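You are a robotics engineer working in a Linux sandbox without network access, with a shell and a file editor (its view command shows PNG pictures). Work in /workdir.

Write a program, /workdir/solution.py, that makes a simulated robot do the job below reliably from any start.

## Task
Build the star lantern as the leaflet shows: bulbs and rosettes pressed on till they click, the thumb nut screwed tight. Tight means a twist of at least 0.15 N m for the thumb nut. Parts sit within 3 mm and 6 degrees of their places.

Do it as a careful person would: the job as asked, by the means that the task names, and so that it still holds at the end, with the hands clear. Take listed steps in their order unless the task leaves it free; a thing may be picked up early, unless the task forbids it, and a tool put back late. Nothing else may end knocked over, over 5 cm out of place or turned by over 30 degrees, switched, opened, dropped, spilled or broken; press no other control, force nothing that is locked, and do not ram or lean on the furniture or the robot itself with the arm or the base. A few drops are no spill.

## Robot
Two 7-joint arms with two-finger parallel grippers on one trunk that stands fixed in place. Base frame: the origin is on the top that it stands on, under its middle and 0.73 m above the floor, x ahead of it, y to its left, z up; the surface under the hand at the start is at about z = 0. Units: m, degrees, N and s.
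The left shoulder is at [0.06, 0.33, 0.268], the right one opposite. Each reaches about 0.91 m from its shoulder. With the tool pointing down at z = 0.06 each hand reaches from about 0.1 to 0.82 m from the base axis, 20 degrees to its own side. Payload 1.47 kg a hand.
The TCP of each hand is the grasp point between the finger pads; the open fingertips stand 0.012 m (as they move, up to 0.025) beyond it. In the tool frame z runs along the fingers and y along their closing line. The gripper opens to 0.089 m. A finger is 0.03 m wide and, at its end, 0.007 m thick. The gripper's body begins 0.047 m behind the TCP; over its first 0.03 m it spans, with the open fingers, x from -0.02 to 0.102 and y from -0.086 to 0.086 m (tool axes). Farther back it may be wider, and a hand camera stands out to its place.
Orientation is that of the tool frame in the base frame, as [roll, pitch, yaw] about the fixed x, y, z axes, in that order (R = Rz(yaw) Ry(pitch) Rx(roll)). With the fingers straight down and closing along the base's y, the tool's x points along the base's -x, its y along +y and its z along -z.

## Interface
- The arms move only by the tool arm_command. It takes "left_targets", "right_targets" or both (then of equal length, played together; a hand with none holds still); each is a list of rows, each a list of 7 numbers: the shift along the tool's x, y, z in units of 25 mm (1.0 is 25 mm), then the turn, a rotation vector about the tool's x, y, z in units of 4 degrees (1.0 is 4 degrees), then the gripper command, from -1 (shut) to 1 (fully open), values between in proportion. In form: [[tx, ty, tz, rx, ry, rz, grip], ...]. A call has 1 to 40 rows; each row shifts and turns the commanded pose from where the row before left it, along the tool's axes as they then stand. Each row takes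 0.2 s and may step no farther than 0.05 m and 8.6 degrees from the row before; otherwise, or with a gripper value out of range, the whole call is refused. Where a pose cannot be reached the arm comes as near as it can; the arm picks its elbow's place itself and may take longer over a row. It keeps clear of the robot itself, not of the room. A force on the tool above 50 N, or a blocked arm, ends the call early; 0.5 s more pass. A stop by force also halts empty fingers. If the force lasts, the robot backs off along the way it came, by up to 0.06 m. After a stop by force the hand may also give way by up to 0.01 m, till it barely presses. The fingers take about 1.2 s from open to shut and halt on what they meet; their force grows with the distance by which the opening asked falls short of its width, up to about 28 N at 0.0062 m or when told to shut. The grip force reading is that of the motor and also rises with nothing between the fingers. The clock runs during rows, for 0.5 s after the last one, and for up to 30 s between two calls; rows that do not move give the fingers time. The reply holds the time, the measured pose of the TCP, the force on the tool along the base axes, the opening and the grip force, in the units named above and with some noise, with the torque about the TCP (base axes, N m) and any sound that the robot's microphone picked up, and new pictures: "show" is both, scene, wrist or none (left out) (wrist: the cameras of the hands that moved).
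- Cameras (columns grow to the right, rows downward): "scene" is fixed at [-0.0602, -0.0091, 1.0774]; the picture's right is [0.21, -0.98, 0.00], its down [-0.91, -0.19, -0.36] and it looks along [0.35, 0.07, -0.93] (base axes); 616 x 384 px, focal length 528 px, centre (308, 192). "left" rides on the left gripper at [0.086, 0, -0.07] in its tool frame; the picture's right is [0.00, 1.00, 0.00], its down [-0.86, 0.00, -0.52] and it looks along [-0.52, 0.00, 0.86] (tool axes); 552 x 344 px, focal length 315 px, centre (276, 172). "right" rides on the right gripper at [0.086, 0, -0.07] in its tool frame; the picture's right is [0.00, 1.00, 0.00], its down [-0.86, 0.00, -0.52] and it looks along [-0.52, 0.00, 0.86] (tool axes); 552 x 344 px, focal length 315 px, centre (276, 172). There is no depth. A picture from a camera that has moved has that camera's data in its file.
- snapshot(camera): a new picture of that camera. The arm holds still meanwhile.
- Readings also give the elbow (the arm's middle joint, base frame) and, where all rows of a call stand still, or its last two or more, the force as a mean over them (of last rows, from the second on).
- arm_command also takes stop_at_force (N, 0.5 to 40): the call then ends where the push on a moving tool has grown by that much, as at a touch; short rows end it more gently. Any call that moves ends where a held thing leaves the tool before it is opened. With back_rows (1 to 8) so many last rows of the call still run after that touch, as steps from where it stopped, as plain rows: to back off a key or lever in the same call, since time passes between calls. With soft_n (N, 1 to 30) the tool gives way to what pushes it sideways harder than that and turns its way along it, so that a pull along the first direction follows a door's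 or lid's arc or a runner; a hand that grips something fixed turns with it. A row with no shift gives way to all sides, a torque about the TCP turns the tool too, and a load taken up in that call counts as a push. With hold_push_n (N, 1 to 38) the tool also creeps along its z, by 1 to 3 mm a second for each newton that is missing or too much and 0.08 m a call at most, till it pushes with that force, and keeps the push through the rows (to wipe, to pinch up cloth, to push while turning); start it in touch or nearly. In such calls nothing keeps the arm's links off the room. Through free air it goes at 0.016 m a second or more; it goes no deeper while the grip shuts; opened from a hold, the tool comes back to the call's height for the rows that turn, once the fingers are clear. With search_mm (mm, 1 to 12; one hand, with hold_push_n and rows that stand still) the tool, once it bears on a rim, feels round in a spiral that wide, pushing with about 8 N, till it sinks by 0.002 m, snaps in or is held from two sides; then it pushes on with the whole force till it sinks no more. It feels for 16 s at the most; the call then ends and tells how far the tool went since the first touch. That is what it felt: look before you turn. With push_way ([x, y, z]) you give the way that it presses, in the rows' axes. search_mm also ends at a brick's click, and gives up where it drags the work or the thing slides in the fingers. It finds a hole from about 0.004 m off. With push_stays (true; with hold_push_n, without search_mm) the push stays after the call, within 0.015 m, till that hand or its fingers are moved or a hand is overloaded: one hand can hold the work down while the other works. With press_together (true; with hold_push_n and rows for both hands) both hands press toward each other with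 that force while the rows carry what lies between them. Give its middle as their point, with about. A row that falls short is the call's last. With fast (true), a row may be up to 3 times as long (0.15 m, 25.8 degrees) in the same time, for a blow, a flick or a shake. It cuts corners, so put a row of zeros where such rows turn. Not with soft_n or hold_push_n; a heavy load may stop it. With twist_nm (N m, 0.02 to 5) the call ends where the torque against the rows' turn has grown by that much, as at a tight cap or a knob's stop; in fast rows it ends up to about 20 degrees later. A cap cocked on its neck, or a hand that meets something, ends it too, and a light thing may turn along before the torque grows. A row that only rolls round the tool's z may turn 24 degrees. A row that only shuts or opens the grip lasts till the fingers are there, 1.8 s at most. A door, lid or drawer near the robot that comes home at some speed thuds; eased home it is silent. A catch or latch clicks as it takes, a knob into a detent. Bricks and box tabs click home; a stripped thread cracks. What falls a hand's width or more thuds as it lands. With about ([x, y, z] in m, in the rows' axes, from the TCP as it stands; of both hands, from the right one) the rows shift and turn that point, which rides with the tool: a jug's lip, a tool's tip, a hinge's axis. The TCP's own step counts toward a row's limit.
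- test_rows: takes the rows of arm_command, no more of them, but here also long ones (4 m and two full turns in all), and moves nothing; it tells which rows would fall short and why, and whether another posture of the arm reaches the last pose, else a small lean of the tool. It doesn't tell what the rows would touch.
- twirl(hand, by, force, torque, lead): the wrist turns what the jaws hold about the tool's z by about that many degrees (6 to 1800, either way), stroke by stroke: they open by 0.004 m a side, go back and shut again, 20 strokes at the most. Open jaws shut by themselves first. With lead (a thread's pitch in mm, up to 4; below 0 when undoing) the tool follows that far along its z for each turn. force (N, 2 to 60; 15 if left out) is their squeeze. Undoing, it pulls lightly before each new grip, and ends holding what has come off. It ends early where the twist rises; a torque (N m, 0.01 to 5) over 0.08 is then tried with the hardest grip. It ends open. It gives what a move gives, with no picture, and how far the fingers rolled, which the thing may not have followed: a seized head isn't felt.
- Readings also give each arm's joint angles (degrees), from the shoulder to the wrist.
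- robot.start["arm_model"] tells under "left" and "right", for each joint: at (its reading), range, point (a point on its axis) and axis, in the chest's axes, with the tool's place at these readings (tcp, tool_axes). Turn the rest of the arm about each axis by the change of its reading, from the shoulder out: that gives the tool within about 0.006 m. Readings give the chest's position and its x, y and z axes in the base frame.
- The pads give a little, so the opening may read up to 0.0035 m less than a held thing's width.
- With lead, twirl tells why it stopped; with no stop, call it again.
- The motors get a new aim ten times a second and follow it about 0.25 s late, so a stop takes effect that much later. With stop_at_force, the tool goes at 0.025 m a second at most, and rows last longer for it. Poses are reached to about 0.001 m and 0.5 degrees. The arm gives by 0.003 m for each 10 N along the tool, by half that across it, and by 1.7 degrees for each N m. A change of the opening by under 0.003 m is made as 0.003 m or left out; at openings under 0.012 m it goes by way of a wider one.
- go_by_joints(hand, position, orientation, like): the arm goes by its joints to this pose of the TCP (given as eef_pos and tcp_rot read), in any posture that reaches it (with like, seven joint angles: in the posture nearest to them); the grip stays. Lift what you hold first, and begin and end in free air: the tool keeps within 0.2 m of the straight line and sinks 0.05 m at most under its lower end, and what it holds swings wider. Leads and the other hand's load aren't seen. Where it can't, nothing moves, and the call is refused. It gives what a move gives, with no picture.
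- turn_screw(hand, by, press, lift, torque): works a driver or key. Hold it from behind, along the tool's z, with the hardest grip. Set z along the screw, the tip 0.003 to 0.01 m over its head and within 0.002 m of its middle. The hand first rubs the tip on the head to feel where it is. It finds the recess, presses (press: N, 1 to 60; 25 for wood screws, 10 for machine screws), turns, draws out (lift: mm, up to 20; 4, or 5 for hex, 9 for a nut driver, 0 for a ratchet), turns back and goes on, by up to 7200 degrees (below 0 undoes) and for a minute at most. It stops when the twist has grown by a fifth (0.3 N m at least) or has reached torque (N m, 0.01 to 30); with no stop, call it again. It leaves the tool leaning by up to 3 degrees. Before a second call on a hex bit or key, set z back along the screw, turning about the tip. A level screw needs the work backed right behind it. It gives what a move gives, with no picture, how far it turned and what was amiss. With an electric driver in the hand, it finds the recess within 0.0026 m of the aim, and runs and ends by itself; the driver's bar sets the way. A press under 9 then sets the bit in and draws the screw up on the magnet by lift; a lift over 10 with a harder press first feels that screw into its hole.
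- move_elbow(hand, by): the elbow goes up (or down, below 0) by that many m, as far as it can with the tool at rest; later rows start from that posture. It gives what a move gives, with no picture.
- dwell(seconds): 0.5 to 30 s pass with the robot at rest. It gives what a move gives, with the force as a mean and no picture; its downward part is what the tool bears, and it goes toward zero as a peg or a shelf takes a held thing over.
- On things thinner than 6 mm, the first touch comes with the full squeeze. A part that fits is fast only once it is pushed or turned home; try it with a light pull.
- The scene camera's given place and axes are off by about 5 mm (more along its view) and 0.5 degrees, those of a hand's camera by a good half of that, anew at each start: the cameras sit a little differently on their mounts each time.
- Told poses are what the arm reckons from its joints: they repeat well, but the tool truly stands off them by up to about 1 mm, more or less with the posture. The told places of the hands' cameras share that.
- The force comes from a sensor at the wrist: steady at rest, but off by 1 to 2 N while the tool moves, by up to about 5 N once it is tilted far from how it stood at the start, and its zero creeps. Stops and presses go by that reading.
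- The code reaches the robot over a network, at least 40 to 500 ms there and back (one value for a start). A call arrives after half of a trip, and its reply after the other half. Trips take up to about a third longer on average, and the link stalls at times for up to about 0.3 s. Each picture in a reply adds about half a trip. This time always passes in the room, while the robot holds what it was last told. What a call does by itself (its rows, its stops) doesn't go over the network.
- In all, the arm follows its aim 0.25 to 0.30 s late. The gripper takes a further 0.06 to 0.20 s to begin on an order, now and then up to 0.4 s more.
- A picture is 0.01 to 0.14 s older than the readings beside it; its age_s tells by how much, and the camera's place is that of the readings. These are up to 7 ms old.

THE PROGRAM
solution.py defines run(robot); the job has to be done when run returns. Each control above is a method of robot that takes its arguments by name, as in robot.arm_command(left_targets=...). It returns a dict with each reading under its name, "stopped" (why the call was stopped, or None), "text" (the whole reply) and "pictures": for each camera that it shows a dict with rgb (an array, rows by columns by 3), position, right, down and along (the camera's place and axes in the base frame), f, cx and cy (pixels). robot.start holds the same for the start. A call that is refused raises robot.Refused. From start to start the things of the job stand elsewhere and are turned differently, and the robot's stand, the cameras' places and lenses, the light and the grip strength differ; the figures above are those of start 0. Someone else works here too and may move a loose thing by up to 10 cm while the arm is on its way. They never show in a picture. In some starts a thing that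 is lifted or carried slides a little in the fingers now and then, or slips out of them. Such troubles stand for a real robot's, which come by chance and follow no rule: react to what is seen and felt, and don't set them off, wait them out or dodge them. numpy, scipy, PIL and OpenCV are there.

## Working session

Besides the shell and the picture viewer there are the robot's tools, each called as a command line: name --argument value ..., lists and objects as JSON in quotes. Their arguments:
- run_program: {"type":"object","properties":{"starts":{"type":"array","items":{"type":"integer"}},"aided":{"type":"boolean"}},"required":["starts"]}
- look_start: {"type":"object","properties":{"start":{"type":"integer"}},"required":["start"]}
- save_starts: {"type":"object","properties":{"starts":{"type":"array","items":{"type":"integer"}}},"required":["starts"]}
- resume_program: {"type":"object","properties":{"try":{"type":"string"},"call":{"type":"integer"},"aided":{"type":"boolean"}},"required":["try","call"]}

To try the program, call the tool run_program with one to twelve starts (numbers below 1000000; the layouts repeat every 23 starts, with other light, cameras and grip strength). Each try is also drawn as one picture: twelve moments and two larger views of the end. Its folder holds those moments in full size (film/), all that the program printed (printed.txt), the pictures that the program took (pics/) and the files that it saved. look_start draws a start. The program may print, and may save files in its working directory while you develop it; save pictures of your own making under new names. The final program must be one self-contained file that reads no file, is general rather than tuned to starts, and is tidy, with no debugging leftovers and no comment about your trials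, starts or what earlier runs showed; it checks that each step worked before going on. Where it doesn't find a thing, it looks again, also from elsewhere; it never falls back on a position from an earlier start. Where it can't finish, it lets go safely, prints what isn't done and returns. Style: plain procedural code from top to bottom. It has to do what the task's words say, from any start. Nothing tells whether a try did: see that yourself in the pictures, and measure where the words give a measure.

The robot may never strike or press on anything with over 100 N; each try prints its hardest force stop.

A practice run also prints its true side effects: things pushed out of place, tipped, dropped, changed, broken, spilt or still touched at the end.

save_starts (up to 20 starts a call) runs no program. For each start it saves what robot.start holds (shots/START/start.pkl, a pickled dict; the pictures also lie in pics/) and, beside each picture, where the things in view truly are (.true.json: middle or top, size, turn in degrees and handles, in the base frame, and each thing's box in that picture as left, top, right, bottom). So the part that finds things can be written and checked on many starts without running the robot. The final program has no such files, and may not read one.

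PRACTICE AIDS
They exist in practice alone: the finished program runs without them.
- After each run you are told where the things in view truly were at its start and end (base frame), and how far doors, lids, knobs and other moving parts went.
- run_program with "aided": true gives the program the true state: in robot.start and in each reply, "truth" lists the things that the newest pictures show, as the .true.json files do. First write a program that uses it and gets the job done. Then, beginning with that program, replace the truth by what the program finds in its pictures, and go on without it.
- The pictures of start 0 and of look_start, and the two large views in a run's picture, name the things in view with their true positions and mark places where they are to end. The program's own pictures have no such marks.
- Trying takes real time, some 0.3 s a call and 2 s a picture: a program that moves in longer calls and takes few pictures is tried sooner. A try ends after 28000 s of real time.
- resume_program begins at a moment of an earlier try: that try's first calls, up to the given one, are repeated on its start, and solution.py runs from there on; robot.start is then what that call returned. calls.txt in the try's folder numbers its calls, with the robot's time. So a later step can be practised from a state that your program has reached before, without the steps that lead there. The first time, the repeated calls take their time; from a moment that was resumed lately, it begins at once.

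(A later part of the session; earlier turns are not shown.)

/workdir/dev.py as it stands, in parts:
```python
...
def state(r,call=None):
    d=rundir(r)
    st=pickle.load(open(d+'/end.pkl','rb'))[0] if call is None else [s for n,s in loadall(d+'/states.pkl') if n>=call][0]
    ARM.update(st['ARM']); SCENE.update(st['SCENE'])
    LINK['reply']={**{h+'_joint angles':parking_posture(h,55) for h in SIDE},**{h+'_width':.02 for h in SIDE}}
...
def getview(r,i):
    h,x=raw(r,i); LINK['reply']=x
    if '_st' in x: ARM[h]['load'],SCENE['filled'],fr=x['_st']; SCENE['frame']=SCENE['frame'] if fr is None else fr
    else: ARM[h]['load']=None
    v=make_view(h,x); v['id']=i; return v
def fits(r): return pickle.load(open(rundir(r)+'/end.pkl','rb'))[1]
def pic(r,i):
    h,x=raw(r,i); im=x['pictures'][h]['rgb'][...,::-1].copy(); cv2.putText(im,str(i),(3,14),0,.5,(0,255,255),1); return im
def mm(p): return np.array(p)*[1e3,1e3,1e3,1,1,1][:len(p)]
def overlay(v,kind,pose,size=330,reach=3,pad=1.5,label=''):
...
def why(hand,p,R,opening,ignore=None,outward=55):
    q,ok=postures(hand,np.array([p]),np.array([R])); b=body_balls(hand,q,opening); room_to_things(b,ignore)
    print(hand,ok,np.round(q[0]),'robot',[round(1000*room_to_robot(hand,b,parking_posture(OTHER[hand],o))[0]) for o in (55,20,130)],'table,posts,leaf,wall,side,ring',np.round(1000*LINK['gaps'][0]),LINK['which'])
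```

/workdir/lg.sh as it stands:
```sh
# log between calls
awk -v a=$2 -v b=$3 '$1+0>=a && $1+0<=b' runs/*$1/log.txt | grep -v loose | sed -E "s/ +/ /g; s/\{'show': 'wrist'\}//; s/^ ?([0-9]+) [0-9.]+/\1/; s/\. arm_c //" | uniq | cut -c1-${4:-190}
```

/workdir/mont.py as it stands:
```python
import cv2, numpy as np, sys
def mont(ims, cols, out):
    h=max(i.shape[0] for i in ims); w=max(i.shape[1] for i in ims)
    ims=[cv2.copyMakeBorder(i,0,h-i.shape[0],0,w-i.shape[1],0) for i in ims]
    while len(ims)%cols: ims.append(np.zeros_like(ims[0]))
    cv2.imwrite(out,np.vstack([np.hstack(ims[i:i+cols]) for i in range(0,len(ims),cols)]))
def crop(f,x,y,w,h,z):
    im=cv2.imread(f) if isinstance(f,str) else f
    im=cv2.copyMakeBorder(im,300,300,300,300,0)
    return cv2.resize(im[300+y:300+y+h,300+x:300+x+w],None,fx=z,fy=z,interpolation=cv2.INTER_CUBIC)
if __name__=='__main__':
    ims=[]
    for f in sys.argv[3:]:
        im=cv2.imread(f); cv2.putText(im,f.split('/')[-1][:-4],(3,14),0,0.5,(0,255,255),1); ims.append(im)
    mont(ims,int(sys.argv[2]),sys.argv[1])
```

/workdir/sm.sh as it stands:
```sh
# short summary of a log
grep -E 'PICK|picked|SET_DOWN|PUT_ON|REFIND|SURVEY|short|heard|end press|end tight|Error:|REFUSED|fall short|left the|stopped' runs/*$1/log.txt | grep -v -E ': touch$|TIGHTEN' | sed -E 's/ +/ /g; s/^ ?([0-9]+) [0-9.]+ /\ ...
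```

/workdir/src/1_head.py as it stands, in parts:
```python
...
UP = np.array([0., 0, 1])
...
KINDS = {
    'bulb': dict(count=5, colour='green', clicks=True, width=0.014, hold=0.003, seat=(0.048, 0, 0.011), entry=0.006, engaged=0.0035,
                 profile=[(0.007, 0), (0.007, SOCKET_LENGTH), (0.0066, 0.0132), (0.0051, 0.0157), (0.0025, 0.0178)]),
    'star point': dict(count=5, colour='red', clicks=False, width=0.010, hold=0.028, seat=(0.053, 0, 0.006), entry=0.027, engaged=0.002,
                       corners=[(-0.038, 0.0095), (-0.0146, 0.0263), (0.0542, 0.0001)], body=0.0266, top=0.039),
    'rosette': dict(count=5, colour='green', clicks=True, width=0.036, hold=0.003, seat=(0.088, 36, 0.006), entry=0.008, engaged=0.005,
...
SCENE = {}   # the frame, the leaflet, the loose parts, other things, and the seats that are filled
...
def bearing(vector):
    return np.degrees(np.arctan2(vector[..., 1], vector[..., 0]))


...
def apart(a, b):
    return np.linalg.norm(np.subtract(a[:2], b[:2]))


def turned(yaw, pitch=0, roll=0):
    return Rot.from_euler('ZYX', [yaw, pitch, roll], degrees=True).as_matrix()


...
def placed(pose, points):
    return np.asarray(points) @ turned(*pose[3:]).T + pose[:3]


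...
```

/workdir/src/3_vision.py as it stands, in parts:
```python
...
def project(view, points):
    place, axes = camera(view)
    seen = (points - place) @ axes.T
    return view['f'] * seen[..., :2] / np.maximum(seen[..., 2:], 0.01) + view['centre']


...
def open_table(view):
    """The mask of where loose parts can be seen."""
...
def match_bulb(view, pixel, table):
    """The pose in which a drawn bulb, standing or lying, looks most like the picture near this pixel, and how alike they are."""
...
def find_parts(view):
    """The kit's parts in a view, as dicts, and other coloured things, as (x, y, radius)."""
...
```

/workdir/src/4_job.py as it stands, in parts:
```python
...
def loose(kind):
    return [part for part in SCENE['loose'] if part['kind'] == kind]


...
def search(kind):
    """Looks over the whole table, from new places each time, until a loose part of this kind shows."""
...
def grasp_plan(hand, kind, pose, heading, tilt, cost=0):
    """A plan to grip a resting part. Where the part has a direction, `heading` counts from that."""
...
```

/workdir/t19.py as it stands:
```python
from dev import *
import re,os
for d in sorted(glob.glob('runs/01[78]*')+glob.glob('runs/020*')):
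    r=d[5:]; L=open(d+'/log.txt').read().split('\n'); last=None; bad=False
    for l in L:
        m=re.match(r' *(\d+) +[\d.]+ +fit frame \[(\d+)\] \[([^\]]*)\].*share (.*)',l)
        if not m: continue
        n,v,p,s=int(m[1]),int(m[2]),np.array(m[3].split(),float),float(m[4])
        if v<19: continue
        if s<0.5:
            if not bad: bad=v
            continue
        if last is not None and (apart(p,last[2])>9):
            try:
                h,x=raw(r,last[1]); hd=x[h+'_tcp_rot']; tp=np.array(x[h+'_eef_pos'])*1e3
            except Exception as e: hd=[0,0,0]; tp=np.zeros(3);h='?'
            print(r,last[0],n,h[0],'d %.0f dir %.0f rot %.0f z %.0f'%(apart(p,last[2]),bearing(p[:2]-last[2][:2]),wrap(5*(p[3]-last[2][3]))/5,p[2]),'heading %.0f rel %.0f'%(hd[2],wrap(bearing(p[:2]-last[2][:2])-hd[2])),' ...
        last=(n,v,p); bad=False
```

```bash
cd /workdir && sed -i "s/sorted(glob.glob('runs\/01\[78\]\*')+glob.glob('runs\/020\*'))/sorted(glob.glob('runs\/'+sys.argv[1]+'*'))/" t19.py && python3 t19.py 022; grep -h -B3 -A1 'passed its limit' runs/022_start13/log.txt | sed -E 's/ +/ /g; s/stops so far: ., //; s/\(the readings.*//' | cut -c1-200; for s in 12 6 7; do echo "== $s"; bash sm.sh 022_start$s 1500; done
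```

```text
022_start12 103 121 r d 29 dir 19 rot -24 z 1 heading -94 rel 113 tool from centre 48 dir -75 held
022_start14 245 251 l d 11 dir 17 rot -3 z 0 heading -150 rel 167 tool from centre 48 dir -149 held
022_start15 93 163 l d 351 dir 84 rot 0 z 5 heading -161 rel -115 tool from centre 48 dir -7 held
022_start16 110 129 l d 17 dir 28 rot -18 z 1 heading -85 rel 113 tool from centre 48 dir -67 held
 278 511.2 . arm_c l [308.9 -38.2 66.4] F [-0.4, -0.5, 0.1] w 20.8 
 279 513.8 . arm_c l [308.9 -38.1 66.5] F [-0.3, -0.7, -0.1] w 0.0 
 280 515.3 . arm_c l [311.6 -41.9 62.9] F [-0.6, -0.6, -0.3] w 0.0 
 281 516.4 . arm_c l [310.5 -40.1 53.4] F [-0.7, -1.4, 1.0] w 0.0 heard: snap | the hardest at 62 N | stopped in row 3 (left hand): the force on the tool passed its limit at 62 N 
 282 518.2 . arm_c l [312.3 -41.6 63.3] F [-0.6, -0.9, -0.3] w 0.0 the hardest at 62 N
--
 623 1137.9 fit frame [122] [350.9 -1.3 0.4 4.4 0. 0. ] moved [ 0. -0.3 0.1 -0.1 0. 0. ] share 0.94
 624 1137.9 . arm_c r [350.7 -1.6 86.8] F [-0.1, -0.1, 0.0] w 54.0 the hardest at 62 N
 624 1139.3 short 27.9 [-0.3 -0.2]
 625 1139.3 . arm_c r [351.3 -1.5 59.2] F [-0.1, -0.1, 0.7] w 54.0 {'stop_at_force': 3} the hardest at 62 N | stopped in row 30 (right hand): the force on the tool passed its limit at 50 N 
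 625 1146.2 short 0.3 [ 0.3 -0.1]
== 12
SURVEY 0 | 61 bul(293,262) FAIL | 69 bul(180,161) r dn | 87 bul(435,-100) r on s3.9 srch s-1.6 REFIND False | 168 bul(303,389) l dn | 186 bul(465,365) l on s0.9 snap26 | 221 bul(560,399) l dn | 237 bul(465,365) l dn | 254 bul(435,-175) l on s1.7 snap31 | 291 bul(99,184) r dn | 308 bul(210,155) r dn | 325 bul(435,-175) r on dn | 349 bul(435,-100) r on dn | 371 bul(435,-100) r on dn | 393 bul(435,-100) r on dn | 415 bul(435,-100) r on dn | 437 bul(435,-100) r on dn | 459 bul(435,-100) r on dn | 481 bul(435,-100) r on dn | 503 bul(435,-100) r on dn | 525 bul(435,-100) r on dn | 547 bul(435,-100) r on dn | 569 bul(435,-100) r on dn | 591 bul(435,-100) r on dn | 613 bul(435,-100) r on dn | 635 bul(435,-100) r on dn | 657 bul(435,-100) r on dn | 679 bul(435,-100) r on dn | 701 bul(435,-100) r on s9.5 s5.6 dn | 726 bul(435,-100) FAIL | 733 bul(384,289) FAIL | 741 bul(384,290) FAIL | 749 bul(384,289) FAIL | 757 bul(384,289) FAIL | 765 bul(384,290) FAIL | 773 bul(384,289) FAIL | 781 bul(384,290) FAIL | 789 bul(384,289) FAIL | 797 bul(384,290) FAIL | 805 bul(384,290) FAIL | 813 bul(384,289) FAIL RuntimeError: a bulb will not go on 

== 6
SURVEY 0 | 61 bul(527,294) l dn | 79 bul(195,-115) l dn | 96 bul(195,-115) l on s1.1 snap24 | 132 bul(142,82) r dn | 149 bul(360,230) r on s0.9 snap23 | 184 bul(285,171) r dn | 201 bul(300,230) r on s1.4 snap23 | 238 bul(210,109) l dn | 255 bul(195,-115) l on s0.8 snap27 | 292 bul(187,277) r dn | 309 bul(285,185) r dn | 326 bul(315,215) r on s1.3 snap25 | 366 sta(264,-187) FAIL | 375 sta(421,-212) l on SLIP@386 | 389 sta(360,-449) r on s6.8 s2.7 dn | 418 sta(405,-205) r on s3.1 s0.0 | 439 sta(222,-264) l dn | 456 sta(360,-190) l on s2.5 s-0.3 | 478 sta(185,-383) l dn | 495 sta(405,-220) l on s4.0 s2.3 dn | 522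 sta(195,-160) l on s3.4 s-0.2 | 543 sta(590,-286) r on s4.5 s3.5 dn | 571 sta(420,-175) r on s-0.4 | 591 sta(322,-124) FAIL | 599 sta(314,-136) FAIL SURVEY 0 | 634 sta(319,-135) FAIL | 642 sta(316,-135) FAIL SURVEY 0 | 677 sta(319,-135) FAIL | 685 sta(316,-135) FAIL SURVEY 0 | 720 sta(319,-135) FAIL | 728 sta(316,-135) FAIL SURVEY 0 | 763 sta(319,-135) FAIL | 771 sta(315,-135) FAIL SURVEY 0 | 806 sta(319,-135) FAIL | 814 sta(317,-134) FAIL SURVEY 0 | 849 sta(319,-135) FAIL | 857 sta(316,-135) FAIL SURVEY 0 | 892 sta(319,-135) FAIL | 900 sta(317,-134) FAIL SURVEY 0 | 935 sta(319,-135) FAIL | 943 sta(316,-135) FAIL SURVEY 0 | 978 sta(319,-135) FAIL | 986 sta(317,-135) FAIL SURVEY 0 | 1021 sta(319,-135) FAIL | 1029 sta(316,-135) FAIL SURVEY 0 | 1064 sta(319,-135) FAIL | 1072 sta(316,-136) FAIL SURVEY 0 | 1107 sta(319,-135) FAIL | 1115 sta(316,-135) FAIL SURVEY 0 | 1150 sta

== 7
SURVEY 0 | 62 bul(510,287) l dn | 80 bul(225,80) l dn | 96 bul(330,-280) l on s1.8 snap-1 | 122 bul(465,323) l dn | 140 bul(330,-280) l on s5.8 s2.9 snap30 | 181 bul(208,251) r dn | 199 bul(255,185) r dn | 216 bul(210,185) r on s5.4 s1.6 snap20 | 251 bul(289,118) r dn | 268 bul(225,185) r on s1.4 snap34 | 306 bul(355,360) l dn | 323 bul(330,-280) l on s5.2 s1.6 snap29 | 367 sta(456,-280) r on s4.1 s2.0 dn | 395 sta(405,-250) r on s0.4 | 414 sta(470,-369) FAIL | 414 sta(195,-432) r dn | 430 sta(405,-250) r on s0.2 | 450 sta(221,-313) l dn | 468 sta(330,-280) l on s4.0 s1.3 | 490 sta(50,-138) l dn | 507 sta(135,-10) l on s0.7 | 527 sta(470,-369) FAIL | 527 sta(470,-369) FAIL | 527 sta(470,-369) FAIL | 527 sta(470,-369) FAIL | 527 sta(470,-369) FAIL | 527 sta(470,-369) FAIL | 527 sta(470,-369) FAIL | 527 sta(470,-369) FAIL | 527 sta(470,-369) FAIL | 527 sta(470,-369) FAIL | 527 sta(470,-369) FAIL | 527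 sta(470,-369) FAIL | 527 sta(470,-369) FAIL | 527 sta(470,-369) FAIL | 527 sta(470,-369) FAIL | 527 sta(470,-369) FAIL | 527 sta(470,-369) FAIL | 527 sta(470,-369) FAIL | 527 sta(470,-369) FAIL | 527 sta(470,-369) FAIL | 527 sta(470,-369) FAIL | 527 sta(470,-369) FAIL | 527 sta(470,-369) FAIL | 527 sta(470,-369) FAIL | 527 sta(470,-369) FAIL | 527 sta(470,-369) FAIL | 527 sta(470,-369) FAIL | 527 sta(470,-369) FAIL | 527 sta(470,-369) FAIL | 527 sta(470,-369) FAIL | 527 sta(470,-369) FAIL RuntimeError: a star point will not go on 
```

```bash
cd /workdir; cat > t24.py <<'E'
from dev import *
import re
ims=[]
for r in sorted(glob.glob('runs/022*')):
    r=r[5:]; L=open('runs/'+r+'/log.txt').read(); seen=[]
    for m in re.finditer(r'(\d+) +[\d.]+ PICK bulb \[([^\]]*)\](.*?)picked (\w+)',L,re.S):
        p=np.array(m[2].split(),float)/[1e3,1e3,1e3,1,1,1]; vs=re.findall(r'view (\d+)',m[3])
        if m[4]!='None' or not vs or any(apart(p,s)<.01 for s in seen): continue
        seen.append(p); state(r,int(m[1])); v=getview(r,int(vs[0])); c=project(v,placed(p,.009*UP))
        pose,sc=match_bulb(v,c,open_table(v)); f=[b for b in find_parts(v)[0] if apart(b['pose'],p)<.03]
        print(r[4:],m[1],vs,mm(p)[[0,1,3]],'score %.2f'%sc,None if pose is None else mm(pose)[[0,1,3,4]],len(f),'fit' in m[3])
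        im=pic(r,int(vs[0])); im[cv2.morphologyEx(open_table(v),cv2.MORPH_GRADIENT,np.ones((2,2)))>0]=(0,128,255)
        ims.append(crop(im,int(c[0])-60,int(c[1])-60,120,120,2)); cv2.putText(ims[-1],r[9:]+':'+vs[0],(3,14),0,.5,(0,255,255),1)
while len(ims)%7: ims.append(0*ims[0])
cv2.imwrite('v/a.png',np.vstack([np.hstack(ims[i:i+7]) for i in range(0,len(ims),7)]))
E
python3 t24.py
```

```text
start1 114 ['27', '28'] [416.6 291.9  72. ] score 0.67 [416.  292.7  72.   90. ] 0 False
start10 61 ['19', '20'] [486.2 168.6  96. ] score 0.76 [487.9 170.4 108.   90. ] 1 True
start11 158 ['35', '36'] [385.1 241.  240. ] score 0.87 [385.3 241.3 240.   90. ] 1 True
start12 61 ['19', '20'] [293.3 262.7 252. ] score 0.86 [293.9 264.7 252.   90. ] 1 True
start12 726 ['127', '128'] [ 435. -100.    0.] score 0.64 [435.  -95.2   0.    0. ] 0 False
start12 733 ['129', '130'] [384.9 289.5 192. ] score 0.55 [383.3 290.  192.   90. ] 1 False
start14 251 ['49', '50'] [151.9  51.8  12. ] score 0.87 [153.3  53.2   0.   90. ] 1 True
start15 109 ['25', '26'] [484.7 327.8 264. ] score 0.39 [476.5 310.3  96.   90. ] 0 False
start15 117 ['27', '28'] [292. 233.  72.] score 0.67 [290.1 231.1  48.   90. ] 0 False
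start16 143 ['31'] [356.2 420.8 204. ] score 0.78 [358.4 418.8 192.   90. ] 1 True
start16 205 ['40', '41'] [153.3 -54.6  96. ] score 0.68 [152.4 -53.2  96.   90. ] 0 False
start17 173 ['35', '36'] [169.4 234.8 336. ] score 0.84 [170.5 237.2 324.   90. ] 1 True
start17 182 ['37', '38'] [120.9 252.6  72. ] score 0.83 [120.3 253.3  60.   90. ] 1 True
```

View /workdir/v/a.png

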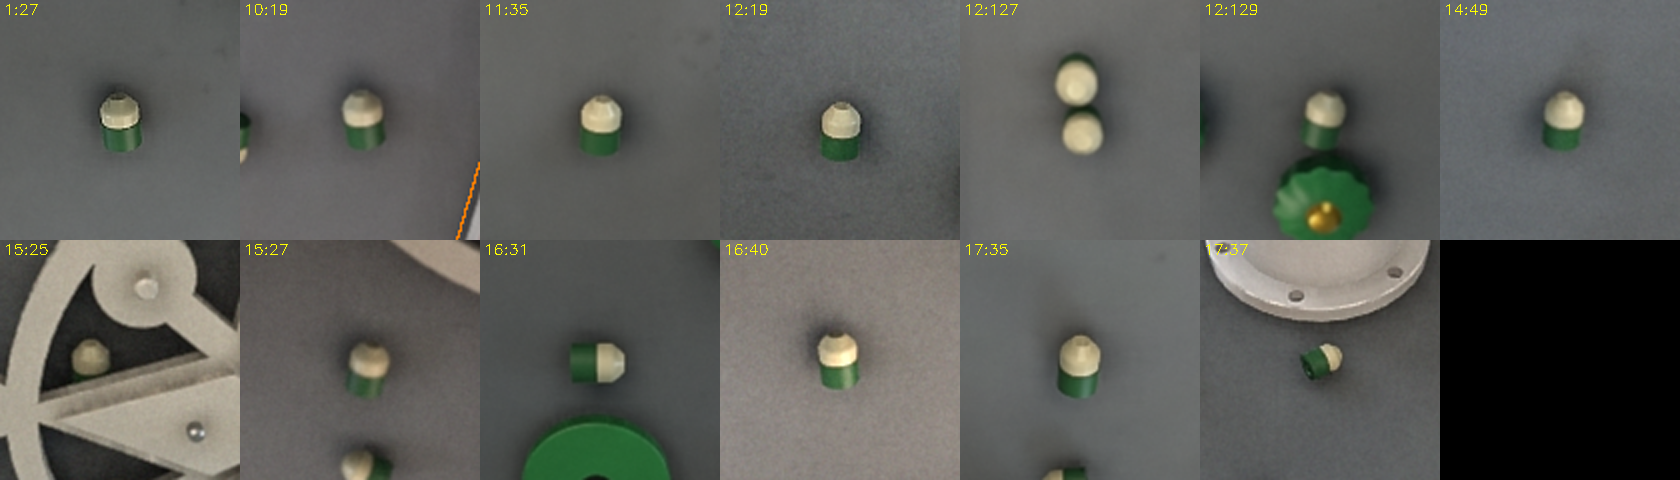

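```bash
cd /workdir && for a in "10 61 72" "11 158 168" "12 61 69" "14 251 260" "17 173 182" "17 200 212"; do set -- $a; echo "-- $a"; bash lg.sh 022_start$1 $2 $3 170 | sed -n '/fit bulb \[.*,/,/picked/p' | head -4; done; echo; bash lg.sh 022_start6 404 409 330 | grep -v -E 'view|ranked';  bash lg.sh 022_start6 557 563 330 | grep -v -E 'view|ranked'
```

```text
-- 10 61 72
69 fit bulb [19, 20] [487.6 170.7 7. 102.6 90. 0. ] moved [-0. 0. 0. -0.1 0. 0. ] share 0.43
70 r [483. 190.2 54.8] F [0.1, 0.0, -0.3] w 24.9 
71 r [481.7 195.8 139.7] F [0.1, 0.0, -0.5] w 24.9 
71 picked None FAILED
-- 11 158 168
164 fit bulb [35, 36] [386.1 240.6 7. 235.3 90. 0. ] moved [ 0. -0. 0. -0.3 0. 0. ] share 0.44
165 l [375.1 224. 54.5] F [0.2, -0.3, -0.2] w 24.8 
166 l [371.9 219.3 140.2] F [0.3, -0.5, -0.5] w 24.8 
166 picked None FAILED
-- 12 61 69
67 fit bulb [19, 20] [294.4 265. 7. 250.1 90. 0. ] moved [ 0. -0. 0. -0.1 0. 0. ] share 0.44
68 l [287.7 246.5 54.2] F [-0.1, -0.3, 0.1] w 25.2 
69 l [286. 240.9 139.6] F [0.0, -0.1, 0.0] w 25.2 
69 picked None FAILED
-- 14 251 260
259 fit bulb [49, 50] [153.3 52.5 7. 5.4 90. 0. ] moved [-0. 0. 0. -0.1 0. 0. ] share 0.44
260 r [172.6 54.2 54.6] F [-0.1, 0.1, -0.7] w 24.8 
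-- 17 173 182
180 fit bulb [35, 36] [169.9 236.1 7. 331.2 90. 0. ] moved [ 0. -0. 0. 0.1 0. 0. ] share 0.44
181 l [176.8 232.7 59.1] F [-0.1, 0.2, 0.1] w 24.8 
182 l [203. 217.6 140.2] F [-0.1, 0.0, 0.0] w 24.8 
182 picked None FAILED
-- 17 200 212
207 fit bulb [37, 38] [121.1 254. 7. 71.8 90. 0. ] moved [-0.2 0.1 -0. -0.6 0. 0. ] share 0.92
208 r [134.5 250.7 28.7] F [0.8, 0.0, -1.1] w 28.8 {'stop_at_force': 4} 
209 r [134.4 250.5 28.4] F [1.0, -0.1, -1.1] w 0.0 stopped in row 1 (right hand): the held thing left the tool; the commanded pose is now the measured one
210 r [134.4 250.6 28.5] F [1.1, -0.1, -1.1] w 28.8 

404 r [396.7 3.5 140.4] F [0.1, 0.1, -0.1] w 12.0  
404 fit star point [70] [398.9 3.5 87.5 -1.5 -0.3 0. ] moved [ 1.6 0.1 0. -0. 0. 0. ] share 0.93
404 fit frame [70] [345.1 4.4 0.2 358.6 0. 0. ] moved [ 0.7 0.2 0.1 -0. 0. 0. ] share 0.97
405 r [397.7 2.5 92.6] F [-0.1, 0.0, 0.0] w 12.0 
406 r [397.7 2.8 93.1] F [0.1, 0.1, -0.1] w 12.0  
406 fit star point [71] [399.4 3. 40.2 -1.5 -0.3 0. ] moved [ 1.1 0.3 0. -0. 0. 0. ] share 0.93
406 fit frame [71] [344.7 4.5 0.2 358.5 0. 0. ] moved [-0.3 0.1 -0. -0. 0. 0. ] share 0.97
407 r [398.1 2.8 89.6] F [0.0, 0.2, -0.3] w 12.0 
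407 short 30.5 [ 1. -0.5]
408 r [397.2 3.2 65.9] F [-0.1, 0.0, 0.1] w 12.0 {'stop_at_force': 3} stopped in row 26 (right hand): touch
408 short 6.8 [-0.1 -0.1]
409 r [393.5 3.6 61.9] F [4.9, -0.6, 6.8] w 12.0 {'hold_push_n': 9, 'search_mm': 3} the right tool went since the first touch: [-0.0034, 0.0, -0.0008]
558 r [346.4 -35. 140.4] F [0.0, -0.4, 0.1] w 12.0  
558 fit star point [97] [346.2 -34.7 87.9 -75.4 0. -0.1] moved [-0.1 0.2 0. -0.4 0. 0. ] share 0.47
558 fit frame [97] [332.3 16.9 0.3 356.3 0. 0. ] moved [-0.6 0.5 -0.4 -0.6 0. 0. ] share 1.00
559 r [344.7 -34.9 92.6] F [-0.1, -0.2, -0.1] w 12.0 
560 r [344.9 -34.8 93.1] F [-0.1, -0.1, 0.0] w 12.0  
560 fit star point [98] [344.9 -35.4 40.6 -75.9 0. -0.1] moved [ 0.1 -0.8 0. -0.4 0. 0. ] share 0.63
560 fit frame [98] [332.4 16.8 0.1 356.4 0. 0. ] moved [ 0.1 -0.1 -0.2 0. 0. 0. ] share 0.99
561 r [345.1 -34.6 88.7] F [0.1, -0.1, 0.2] w 12.0 
561 short 30.0 [-0.5 0.1]
562 r [345.5 -34.3 63.2] F [-0.1, -0.5, 1.0] w 12.0 {'stop_at_force': 3} stopped in row 29 (right hand): touch
562 short 4.5 [-0.1 0.4]
563 r [339.4 -37. 61.9] F [1.3, -8.5, 11.6] w 12.0 {'hold_push_n': 9, 'search_mm': 3} the right tool went since the first touch: [-0.0062, -0.0029, -0.0008]
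```

```bash
cd /workdir && cat > t25.py <<'E'
from dev import *
import re
kind=sys.argv[1]; out=[]
for r in sorted(sum([glob.glob('runs/%s*'%x) for x in sys.argv[2:]],[])):
    r=r[5:]; L=open('runs/'+r+'/log.txt').read()
    for m in re.finditer(r'(\d+) +[\d.]+ PUT_ON (\w)(.*?)(SET_DOWN|MOUNTED|PRESS_HOME|TIGHTEN|end put_on)',L,re.S):
        F=re.findall(r'fit %s \[(\d+)\] \[([^\]]*)\] moved \[([^\]]*)\] share (\S+)\n.*fit frame \[\d+\] \[([^\]]*)\]'%kind,m[3]); S=re.findall(r'short (\S+) \[([^\]]*)\]',m[3])
        if len(F)<2 or len(S)<2: continue
        F=F[1]; p,d,fr=[np.array(x.split(),float) for x in (F[1],F[2],F[4])]
        A=turned(bearing(p[:2]-fr[:2]))[:2,:2]; e=np.array(S[1][1].split(),float)@A; dd=d[:2]@A
        w=re.search(r'first touch: \[([^\]]*)\]',m[3]); w=np.round(1e3*np.array(w[1].split(','),float)[:2]@A,1).tolist() if w else ''
        out.append((float(S[1][0]),'%s%s s%s>%s tool(%.1f,%.1f) hand(%.1f,%.1f,%.1f)%s %s'%(r[9:],m[2],S[1][0],S[-1][0],*e,*dd,d[3],F[3][1:],w)))
for _,o in sorted(out): print(o,end=' | ')
E
python3 t25.py 'star point' 017 022
```

```text
12l s-0.7>-0.7 tool(-0.1,-0.2) hand(-0.8,0.0,0.3).75  | 11r s-0.5>-0.5 tool(-0.4,0.2) hand(-0.5,0.3,0.3).69  | 12l s-0.5>-0.5 tool(-0.4,0.5) hand(-0.4,-0.1,0.4).97  | 13r s-0.5>-0.5 tool(0.1,0.3) hand(-0.2,0.1,0.2).75  | 11r s-0.4>-0.4 tool(-0.2,-0.2) hand(-0.4,0.5,-0.1).64  | 3r s-0.4>-0.4 tool(-0.7,0.1) hand(-0.5,0.2,-0.5).78  | 6r s-0.4>-0.4 tool(-0.2,-0.1) hand(-0.3,-0.0,-0.4).63  | 11l s-0.3>-0.3 tool(-0.5,0.3) hand(-0.1,-0.0,-0.0).95  | 13r s-0.3>-0.3 tool(-0.2,0.2) hand(-0.6,0.3,0.2).93  | 14r s-0.3>-0.3 tool(-0.1,0.0) hand(-0.1,0.0,-0.2).81  | 10r s-0.2>-0.2 tool(-0.6,-0.1) hand(-0.1,0.1,-0.3).86  | 13r s-0.2>-0.2 tool(-0.6,-0.1) hand(0.6,-0.1,0.3).83  | 3l s-0.2>-0.2 tool(-0.5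,0.3) hand(-0.5,-0.2,-0.3).83  | 10r s-0.1>-0.1 tool(-0.1,-0.4) hand(-0.6,-0.0,-0.0).66  | 11l s-0.1>-0.1 tool(-0.3,-0.3) hand(-0.1,0.2,-0.2).93  | 12r s-0.1>-0.1 tool(-0.2,-0.1) hand(-0.8,-0.2,-0.4).64  | 2r s-0.1>-0.1 tool(-0.5,-0.0) hand(-0.6,0.3,-0.0).57  | 10r s-0.0>-0.0 tool(-0.4,0.1) hand(0.2,0.1,0.0).92  | 3r s0.0>0.0 tool(-0.8,-0.7) hand(-0.0,0.5,-0.1).80  | 13r s0.1>0.1 tool(-0.3,-0.2) hand(-0.3,-0.2,0.1).56  | 14r s0.1>0.1 tool(-0.3,0.0) hand(-0.1,-0.1,-0.5).79  | 13r s0.2>0.2 tool(-0.2,-0.1) hand(-0.2,0.3,-0.0).78  | 7r s0.2>0.2 tool(-0.6,-0.0) hand(-0.2,-0.1,0.3).76  | 2l s0.3>0.3 tool(-0.4,-0.3) hand(-0.3,0.3,-0.1).00  | 2l s0.4>0.4 tool(-0.3,0.3) hand(0.8,-0.2,-0.2).87  | 7r s0.4>0.4 tool(-0.7,0.1) hand(-0.3,-0.4,-0.8).68  | 8l s0.4>0.4 tool(-0.3,-0.2) hand(-0.4,0.2,0.0).57  | 8l s0.5>0.5 tool(0.1,-0.0) hand(-0.2,-0.0,-0.1).62  | 10l s0.7>0.7 tool(-0.4,0.2) hand(-0.5,-0.2,0.7).66  | 2l s0.7>0.7 tool(-0.6,0.3) hand(0.3,-0.3,0.0).89  | 7l s0.7>0.7 tool(-0.5,0.1) hand(-0.2,0.1,-0.1).58  | 8r s0.8>0.8 tool(-0.7,-0.3) hand(0.2,0.1,0.5).90  | 6l s2.5>-0.3 tool(-0.1,0.4) hand(0.1,0.3,0.8).78 [-2.0, -0.7] | 2r s2.8>-0.5 tool(-0.7,-0.1) hand(-0.2,0.2,-0.3).55 [1.6, 4.3] | 12l s2.9>-0.3 tool(-0.6,-0.0) hand(0.3,0.2,0.0).85 [-3.3, -2.5] | 14r s2.9>-1.2 tool(-0.6,-0.1) hand(-0.4,-0.1,-0.5).76 [0.1, 0.7] | 3l s3.0>-1.8 tool(-0.8,0.2) hand(-0.1,-0.1,-0.4).98 [-0.1, -0.4] | 6r s3.1>0.0 tool(-0.6,-0.2) hand(0.3,0.1,-0.2).97 [-7.5, 0.7] | 14l s3.2>0.4 tool(-0.3,0.1) hand(-0.1,0.2,0.4).97 [-1.5, -0.9] | 10r s3.3>-0.1 tool(-0.4,0.1) hand(0.1,-0.0,0.0).83 [-1.7, 3.5] | 6l s3.4>-0.2 tool(-0.8,0.4) hand(0.4,0.3,-0.1).89 [2.2, 1.1] | 12l s3.5>-0.3 tool(-0.8,0.0) hand(0.6,0.2,0.1).61 [-2.0, 1.0] | 14l s3.5>-0.6 tool(-0.8,-0.3) hand(0.3,0.2,-0.0).80 [-0.2, 4.8] | 8l s3.5>-0.9 tool(-0.1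,0.3) hand(-0.3,0.1,-0.3).92 [-1.2, -1.3] | 11r s3.6>-0.2 tool(-1.0,0.3) hand(0.5,-0.3,0.5).78 [-4.6, -1.6] | 8l s3.8>-0.1 tool(-0.8,-0.2) hand(0.7,0.1,0.1).69 [-2.5, -3.4] | 6l s4.0>2.3 tool(-0.1,-0.3) hand(-1.8,-0.1,-1.3).53 [3.6, -4.5] | 7l s4.0>1.3 tool(-0.8,-0.0) hand(-0.0,0.5,0.9).85 [-2.2, -0.2] | 7r s4.1>2.0 tool(-0.4,0.1) hand(0.6,0.2,-0.1).60 [1.7, 2.0] | 3r s4.2>-0.4 tool(-0.8,0.1) hand(0.3,0.3,-0.2).61 [-1.5, -6.1] | 6r s4.5>3.5 tool(-0.4,-0.0) hand(0.8,-0.1,-0.4).63 [1.4, -6.7] | 8l s4.8>3.5 tool(-0.1,-0.3) hand(1.0,0.0,0.0).56 [-1.2, 0.5] | 6r s6.8>2.7 tool(-0.1,-0.1) hand(1.1,0.3,-0.0).93 [-3.4, -0.1] | 
```

```bash
cd /workdir && cat > t26.py <<'E'
from dev import *
import re
for kind in KINDS:
  out=[];o2=[]
  for r in sorted(sum([glob.glob('runs/%s*'%x) for x in sys.argv[1:]],[])):
    L=open(r+'/log.txt').read()
    for tag,o in ((r'MOUNTED\? %s(?:.*\n){3}'%kind,out),(r'INSPECT(?:.*\n)*?.*end inspect',o2)):
      for m in re.finditer(tag,L):
        fr=re.search(r'fit frame \[\d+\] \[([^\]]*)\]',m[0])
        for F in re.findall(r'fit %s \[(\d+)\] \[([^\]]*)\] moved \[([^\]]*)\] share (\S+)'%kind,m[0]):
            p,d,f=[np.array(x.split(),float) for x in (F[1],F[2],fr[1])]
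            o.append([*(d[:2]@turned(bearing(p[:2]-f[:2]) if KINDS[kind]['count']>1 else 0)[:2,:2]),d[3],float(F[3])*10])
  for n,o in (('after',out),('insp',o2)): print(kind,n,len(o),*[np.percentile(c,[0,10,50,90,100]) for c in np.array(o).T])
E
python3 t26.py 022; python3 t25.py bulb 022 | sed -E 's/,-?0\.[0-9]\)\./)./g; s/tool//g; s/hand//g'; echo;  python3 t25.py rosette 022 | sed -E 's/,-?0\.[0-9]\)\./)./g; s/tool//g; s/hand//g'
```

```text
bulb after 48 [-4.4 -1.  -0.3  0.8  1.4] [-2.3 -0.3 -0.   0.5  3.4] [-0.2 -0.   0.   0.1  0.1] [1.3 2.4 4.2 5.4 6.4]
bulb insp 35 [-3.1 -2.7 -2.   0.   0. ] [-2.  -1.5  0.   1.8  2.3] [-0.1  0.   0.   0.   0.1] [0.  0.2 1.8 2.9 3. ]
star point after 33 [-2.3 -2.2 -0.6 -0.2  0.4] [-0.4 -0.2  0.   0.2  0.5] [-0.4 -0.3  0.   0.4  0.9] [2.2 4.4 6.2 8.3 9. ]
star point insp 25 [-2.1 -1.7 -0.5  0.3  0.6] [-0.3 -0.2  0.   0.3  0.6] [-0.7 -0.3  0.   0.4  1.6] [0.7 1.6 5.1 6.5 7.2]
rosette after 25 [-0.1  0.   0.2  0.4  0.6] [-0.3 -0.2  0.   0.2  0.4] [-0.9 -0.7 -0.1  0.9  1.2] [6.6 6.7 7.4 8.8 8.9]
rosette insp 60 [-0.2 -0.   0.2  1.   1.7] [-0.6 -0.2  0.   0.3  0.6] [-2.1 -0.8  0.   0.9  1.6] [6.  6.8 7.7 8.2 8.8]
centre disc after 5 [-0.8 -0.5  0.2  0.4  0.5] [-0.3 -0.3 -0.2  0.2  0.3] [-0.3 -0.3  0.   0.4  0.6] [8.6 8.6 8.8 9.5 9.7]
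centre disc insp 10 [-0.5  0.   0.3  0.5  0.6] [-0.6 -0.2  0.2  0.3  0.3] [-0.3 -0.3  0.1  0.3  0.5] [6.7 6.8 8.4 9.1 9.6]
thumb nut after 5 [-2.5 -2.5 -0.5  1.6  1.9] [-0.7 -0.3  0.4  1.9  2.2] [0.  0.  0.  0.1 0.1] [1.1 1.2 1.7 1.8 1.9]
thumb nut insp 5 [0.  0.  0.  0.1 0.2] [-0.1 -0.1  0.   0.   0. ] [0. 0. 0. 0. 0.] [0. 0. 0. 0. 0.]
11l s0.6>0.6 (0.1,-0.5) (0.3,0.0).61  | 14l s0.7>0.7 (-0.4,-0.2) (2.2,2.4).27  | 14l s0.8>0.8 (-0.4,0.0) (-0.2,0.7).66  | 14l s0.8>0.8 (0.0,-0.5) (0.7,-0.9).08  | 14l s0.8>0.8 (0.3,0.3) (-0.1,-0.1).42  | 6l s0.8>0.8 (-0.3,0.0) (-0.5,-0.3).59  | 10r s0.9>0.9 (0.0,-0.1) (-0.1,0.1).39  | 12l s0.9>0.9 (-0.2,0.0) (3.2,2.4).16  | 6r s0.9>0.9 (0.5,0.3) (0.1,0.0).27  | 11l s1.0>1.0 (0.1,-0.3) (0.2,0.2).53  | 1l s1.0>1.0 (0.2,-0.1) (0.1,-0.0).42  | 8r s1.0>1.0 (-0.1,-0.6) (-0.2,0.6).67  | 10r s1.1>1.1 (0.2,0.1) (-0.1,3.8).15  | 11l s1.1>1.1 (-0.1,-0.2) (-0.7,-1.0).44  | 11l s1.1>1.1 (-0.2,-0.3) (0.0,0.1).49  | 1l s1.1>1.1 (-0.3,-0.3) (0.4,-0.3).30  | 6l s1.1>1.1 (0.0,0.2) (-0.5,-0.2).50  | 13l s1.2>1.2 (-0.5,0.0) (2.7,1.5).16  | 13r s1.2>1.2 (0.2,-0.0) (0.1,-0.0).42  | 1l s1.2>1.2 (0.1,0.3) (-1.8,5.9).16  | 11l s1.3>1.3 (0.2,-0.4) (0.6,-4.1).12  | 17l s1.3>1.3 (-0.1,-0.2) (-0.4,-0.0).67  | 6r s1.3>1.3 (0.5,0.1) (-0.4,-0.3).23  | 6r s1.4>1.4 (-0.4,0.2) (0.1,-0.3).70  | 7r s1.4>1.4 (-0.5,0.2) (0.3,0.2).57  | 10l s1.6>1.6 (-0.5,-0.1) (0.7,4.2).12  | 16r s1.6>1.6 (0.2,-0.3) (0.5,-0.1).51  | 17r s1.6>1.6 (0.1,0.3) (-0.0,-0.5).49  | 12l s1.7>1.7 (0.2,0.2) (-0.0,-0.1).66  | 13r s1.7>1.7 (-0.4,-0.3) (0.4,0.0).52  | 13l s1.8>1.8 (0.3,0.1) (0.3,-0.3).54  | 16l s1.8>1.8 (0.3,-0.0) (-0.1,-0.1).59  | 7l s1.8>1.8 (0.6,0.2) (-0.1,0.1).44  | 8l s1.8>1.8 (-0.1,-0.0) (1.8,-2.8).18  | 10l s1.9>1.9 (0.5,-0.3) (0.1,-0.2).53  | 13l s1.9>1.9 (0.0,0.7) (1.3,4.5).19  | 16r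 s1.9>1.9 (-0.3,-0.1) (0.8,2.4).19  | 8l s2.0>2.0 (-0.1,-0.2) (2.3,-4.4).17  | 12r s3.9>-1.6 (-0.4,0.9) (0.3,-0.1).41 [2.6, 2.3] | 8r s4.4>0.6 (0.3,0.2) (-0.1,-0.1).27 [2.0, 0.2] | 8r s4.5>0.7 (-0.0,0.5) (0.4,0.0).67 [0.3, 1.7] | 14l s4.8>0.5 (-0.2,0.0) (0.3,0.1).48 [-9.7, -1.3] | 1l s5.0>1.2 (0.1,0.4) (0.3,0.1).53 [2.8, -2.8] | 10l s5.2>1.2 (0.0,0.4) (0.3,-0.1).52 [2.3, -1.1] | 7l s5.2>1.6 (0.0,0.2) (0.1,0.2).53 [-1.2, -0.9] | 7r s5.4>1.6 (-0.0,-0.5) (-0.3,0.1).51 [-0.0, 1.9] | 17r s5.8>1.4 (0.4,0.4) (0.2,-2.2).30 [-3.0, -2.8] | 7l s5.8>2.9 (0.1,-0.3) (0.4,-0.1).60 [-2.8, 2.1] | 15l s6.1>-2.6 (0.1,-0.2) (-1.6,0.9).30 [1.7, 0.6] | 12r s9.5>5.6 (-0.3,-0.0) (-0.3,0.4).43 [-0.7, -3.6] | 
14r s0.7>0.7 (-0.1,0.3) (0.0,-0.1).69  | 13r s0.8>0.8 (-0.2,-0.5) (-1.1,0.3).64  | 14r s0.8>0.8 (0.3,0.1) (0.0,-0.3).93  | 8r s0.8>0.8 (-0.1,0.0) (-0.1,-0.1).89  | 13r s0.9>0.9 (0.3,0.2) (-0.7,0.2).75  | 14r s0.9>0.9 (-0.2,-0.3) (-0.3,0.3).57  | 10r s1.0>1.0 (-0.0,-0.1) (0.2,0.2).81  | 11l s1.0>1.0 (0.7,0.2) (-0.0,0.1).56  | 11l s1.1>1.1 (0.2,-0.1) (-0.4,0.1).58  | 13r s1.2>1.2 (0.1,0.1) (-0.6,0.0).62  | 8r s1.3>1.3 (0.4,-0.1) (0.5,-0.1).77  | 10l s1.6>1.6 (0.1,0.2) (-0.2,0.1).73  | 10l s1.6>1.6 (0.3,0.0) (-0.9,0.3).72  | 8l s1.8>1.8 (0.2,0.3) (-0.0,0.1).59  | 11r s6.1>-0.7 (0.0,-0.2) (-0.1,0.1).66 [0.9, 2.1] | 13r s6.4>-0.2 (-0.2,0.4) (0.6,-0.1).56 [0.7, -0.9] | 13r s6.4>-0.5 (0.1,-0.4) (0.6,-0.2).82 [0.3, 1.3] | 11l s6.5>-0.2 (-0.1,0.3) (-0.1,-0.2).67 [-0.2, 0.0] | 10r s6.6>-0.2 (0.6,0.5) (-0.0,0.1).67 [0.2, 0.1] | 11r s6.7>0.0 (0.2,0.5) (-0.4,0.2).63 [-0.2, -1.5] | 14r s6.7>-0.6 (0.3,-0.1) (-0.1,0.2).65 [-0.9, -2.0] | 14r s6.8>-0.2 (0.1,0.3) (-0.2,-0.0).75 [0.4, 1.6] | 8r s6.8>-0.2 (-0.5,-0.0) (0.4,0.2).86 [0.6, 1.4] | 8r s7.0>-0.1 (0.6,0.1) (-0.7,0.1).62 [-1.4, -0.5] | 10l s7.5>0.5 (0.2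,0.3) (0.3,-0.1).74 [-0.5, -1.6] | 
```

```bash
cd /workdir && cat > t27.py <<'E'
from dev import *
r='022_start11'; state(r); F=[f for f in fits(r) if f[1]=='star point']
ims=[]
for f in F[:12]:
    v=getview(r,f[0][-1]); ims.append(overlay(v,'star point',f[4],size=400,pad=1.25,label='%s %.2f'%(f[0],f[5])))
cv2.imwrite('v/a.png',np.vstack([np.hstack([ims[i] for i in row]) for row in ((0,1,3,4),(5,6,8,9))]))
E
python3 t27.py
```

```text
(no output)
```

View /workdir/v/a.png

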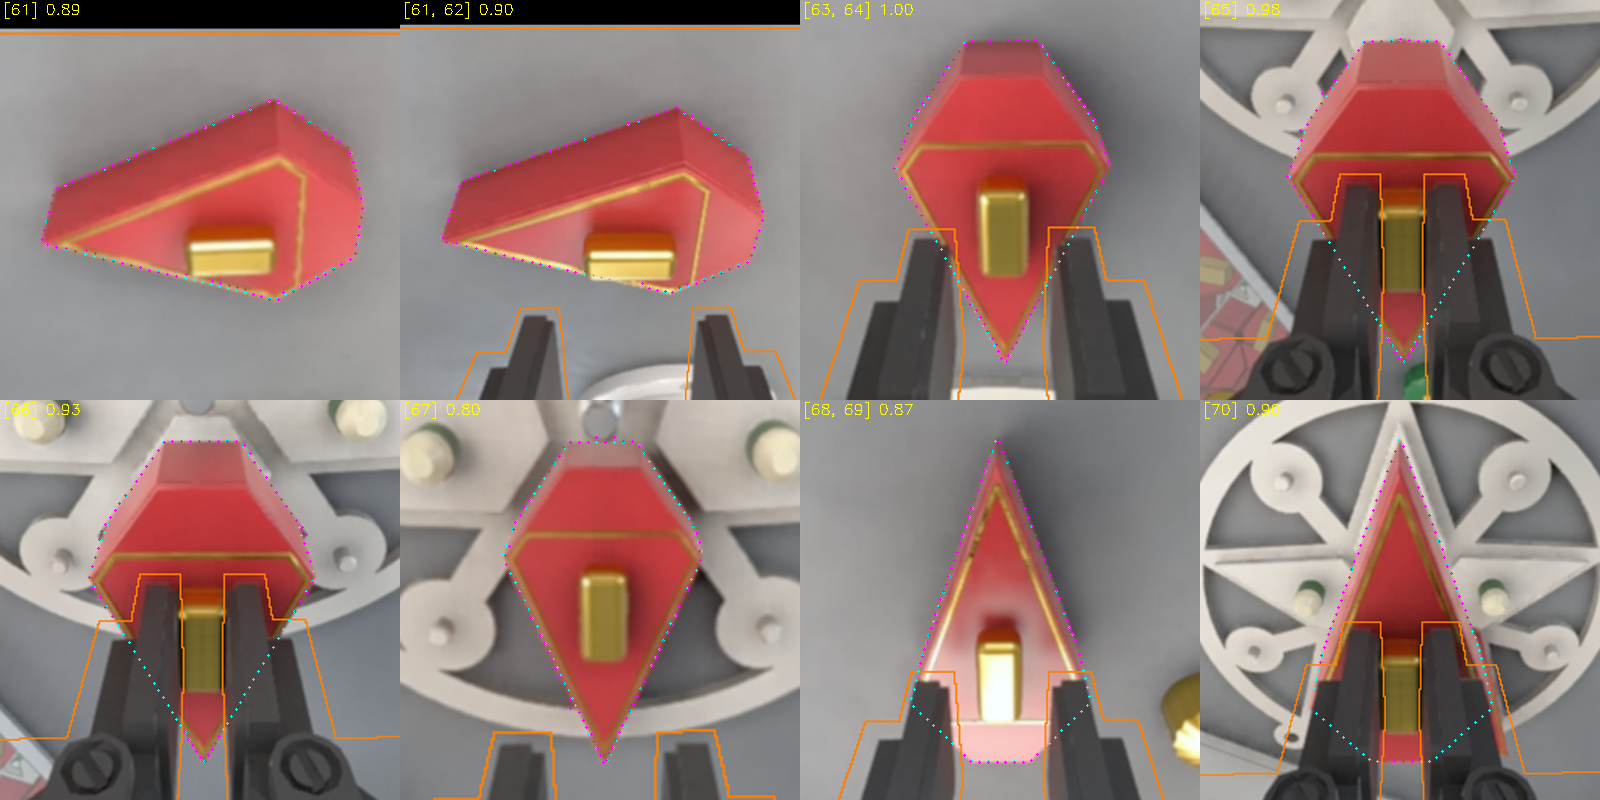

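```bash
cd /workdir && bash lg.sh 022_start12 357 364 | grep -v -E 'view' | cut -c1-150; bash lg.sh 022_start6 383 388 | grep -v -E 'view|ranked'| cut -c1-150; cat > t23.py <<'E'
from t14 import *
state('022_start7'); part=loose('star point')[0]; print(mm(part['pose']),mm(SCENE['leaflet']),np.round(np.array(SCENE['others'])*1e3),[(p['kind'][0],*np.round(mm(p['pose'])[:2]).tolist()) for p in SCENE['loose']])
for hd,t in ((180,0),(0,0),(90,0)): why('right',*grasp_plan('right','star point',part['pose'],hd,t)['poses'][-1],.021,part)
state('022_start17'); part=max(loose('bulb'),key=lambda p:p['pose'][0]); print(mm(part['pose']),mm(SCENE['leaflet']),np.round(np.array(SCENE['others'])*1e3),[(p['kind'][0],*np.round(mm(p['pose'])[:2]).tolist()) for p in SCENE['loose']])
for hd,t in ((0,0),(45,0),(45,-20),(45,-35),(90,-35),(225,50),(270,50)): why('left',*grasp_plan('left','bulb',part['pose'],hd,t)['poses'][-1],.028,part)
E
python3 t23.py
```

```text
357 r [ 435.4 -100.3 54.6] F [0.1, 0.1, -0.6] w 14.0 
358 r [ 434.8 -100.3 140.1] F [0.0, 0.1, -0.4] w 14.0 
358 picked right [-0.2 -0. 28.2]
358 PUT_ON right
358 ranked 120 -> 115 [('r', 0.03, 270, None)]
359 . go_by r [370. 34.4 140.2] F [0.3, 0.0, -0.4] w 14.0 [ 49 8 1 123 0 49 122] 
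361 r [369.8 35.4 140.1] F [0.1, 0.0, -0.2] w 14.0  
361 fit bulb [61] [370. 35.7 111.9 2. -0.1 0. ] moved [ 0.3 -0. 0. -0. 0. 0. ] share 0.64
361 fit frame [61] [377.4 82.8 -0.8 332.6 0. 0. ] moved [ 0.2 0. 0.3 -0. 0. 0. ] share 1.00
362 r [370. 36.1 54.1] F [0.2, -0.4, 4.7] w 14.0 
363 r [370. 36.1 54. ] F [-0.1, -0.6, 5.0] w 14.0  
363 fit bulb [62] [370.1 36.4 25.8 1.9 -0.2 0.1] moved [ 0.1 -0.1 0. -0. 0. 0. ] share 0.57
363 fit frame [62] [377.1 83. -1. 332.6 0. 0. ] moved [-0.3 0.2 -0.2 0. 0. 0. ] share 1.00
364 r [370.4 36.5 53.8] F [-1.9, -2.7, 13.5] w 14.0 
383 l [ 422.5 -212.7 53.9] F [0.0, 0.1, 2.6] w 12.0 
384 l [ 422.6 -212.7 80.4] F [0.0, 0.4, 0.2] w 12.0 
385 l [ 422.7 -212.5 140. ] F [-0.1, 0.2, -0.1] w 12.0 
385 picked left [-0. 0. 53.6]
385 PUT_ON left
386 . go_by l [ 392.7 -115.2 150.3] F [0.6, 0.6, 0.5] w 0.0 (array([ 53, 20, 0, 104, 0, 56, -39]), 'LIKE', array([ 51., 8., -0., 122., -0., 50., -22.]
387 l [ 400.7 -138.1 148.8] F [0.1, 0.1, 0.6] w 0.0 
388 . go_by l [300.4 -25.8 140.3] F [-0.1, 0.3, 0.5] w 0.0 [ 53 -1 3 134 0 47 -90] 
[ 470.1 -369.7   -0.   354.     0.     0. ] [465.1  13.1   0.    1.5   0.    0. ] [[ 487. -401.   30.]
 [ 285.  429.   33.]
 [ 174.  518.   28.]
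 [ 260.  812.   26.]] [('r', 315.0, 244.0), ('r', 394.0, 245.0), ('s', 470.0, -370.0), ('r', 224.0, 323.0), ('r', 147.0, 103.0), ('c', 328.0, -388.0), ('t', 559.0, -302.0), ('r', 110.0, 209.0)]
right [False] [ -31.    8.   25.  141.   -7.   32. -170.] robot [175, 175, 175] table,posts,leaf,wall,side,ring [ 64.  -4. 114. 120. 106. 175.] [39]
right [ True] [ -6.   8.  -0. 141.  -0.  31.   0.] robot [181, 181, 181] table,posts,leaf,wall,side,ring [ 64.  -4. 115.  57. 106. 185.] [42]
right [ True] [ -6.   8.   0. 141.  -0.  31. -90.] robot [181, 181, 181] table,posts,leaf,wall,side,ring [ 64.  -4.  66. 110. 116. 155.] [38]
[544.1 337.7   7.   48.   90.    0. ] [506.9  96.3   0.    1.5   0.    0. ] [[227. 508.  37.]] [('r', 288.0, 260.0), ('r', 349.0, 379.0), ('r', 396.0, 292.0), ('r', 418.0, 379.0), ('b', 544.0, 338.0), ('s', 181.0, -220.0), ('s', 282.0, -272.0), ('s', 410.0, -163.0), ('t', 516.0, -269.0), ('c', 531.0, -342.0), ('s', 167.0, 47.0), ('s', 274.0, -397.0), ('r', 52.0, 201.0)]
left [ True] [ -4.  25.   0. 119.   4.  38.  41.] robot [180, 180, 180] table,posts,leaf,wall,side,ring [ 38.  88. -14.  18.  50. 255.] [20]
left [ True] [ -2.  23.   0. 124.  -0.  33.  91.] robot [179, 179, 179] table,posts,leaf,wall,side,ring [ 39.  79. -12.  52.  38. 228.] [20]
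left [ True] [-10.  24.   2. 121.  30.  40.  61.] robot [184, 184, 184] table,posts,leaf,wall,side,ring [ 34.  76.   1.  53.  17. 239.] [39]
left [ True] [-17.  28.   3. 117.  44.  52.  46.] robot [189, 189, 189] table,posts,leaf,wall,side,ring [  6.  71.   2.  53. -45. 249.] [15]
left [ True] [-12.  19.   6. 134.  83.  24.  54.] robot [185, 185, 185] table,posts,leaf,wall,side,ring [  6.  24.  -5.  84.   1. 218.] [39]
left [ True] [ -24.   36.    3.  110.   51.   66. -144.] robot [196, 196, 196] table,posts,leaf,wall,side,ring [ 28.  66.   7.  54. -99. 260.] [15]
left [ True] [ -19.   21.    5.  136.  101.   39. -150.] robot [191, 191, 191] table,posts,leaf,wall,side,ring [ 28.  48.  -1.  87. -37. 221.] [15]
```

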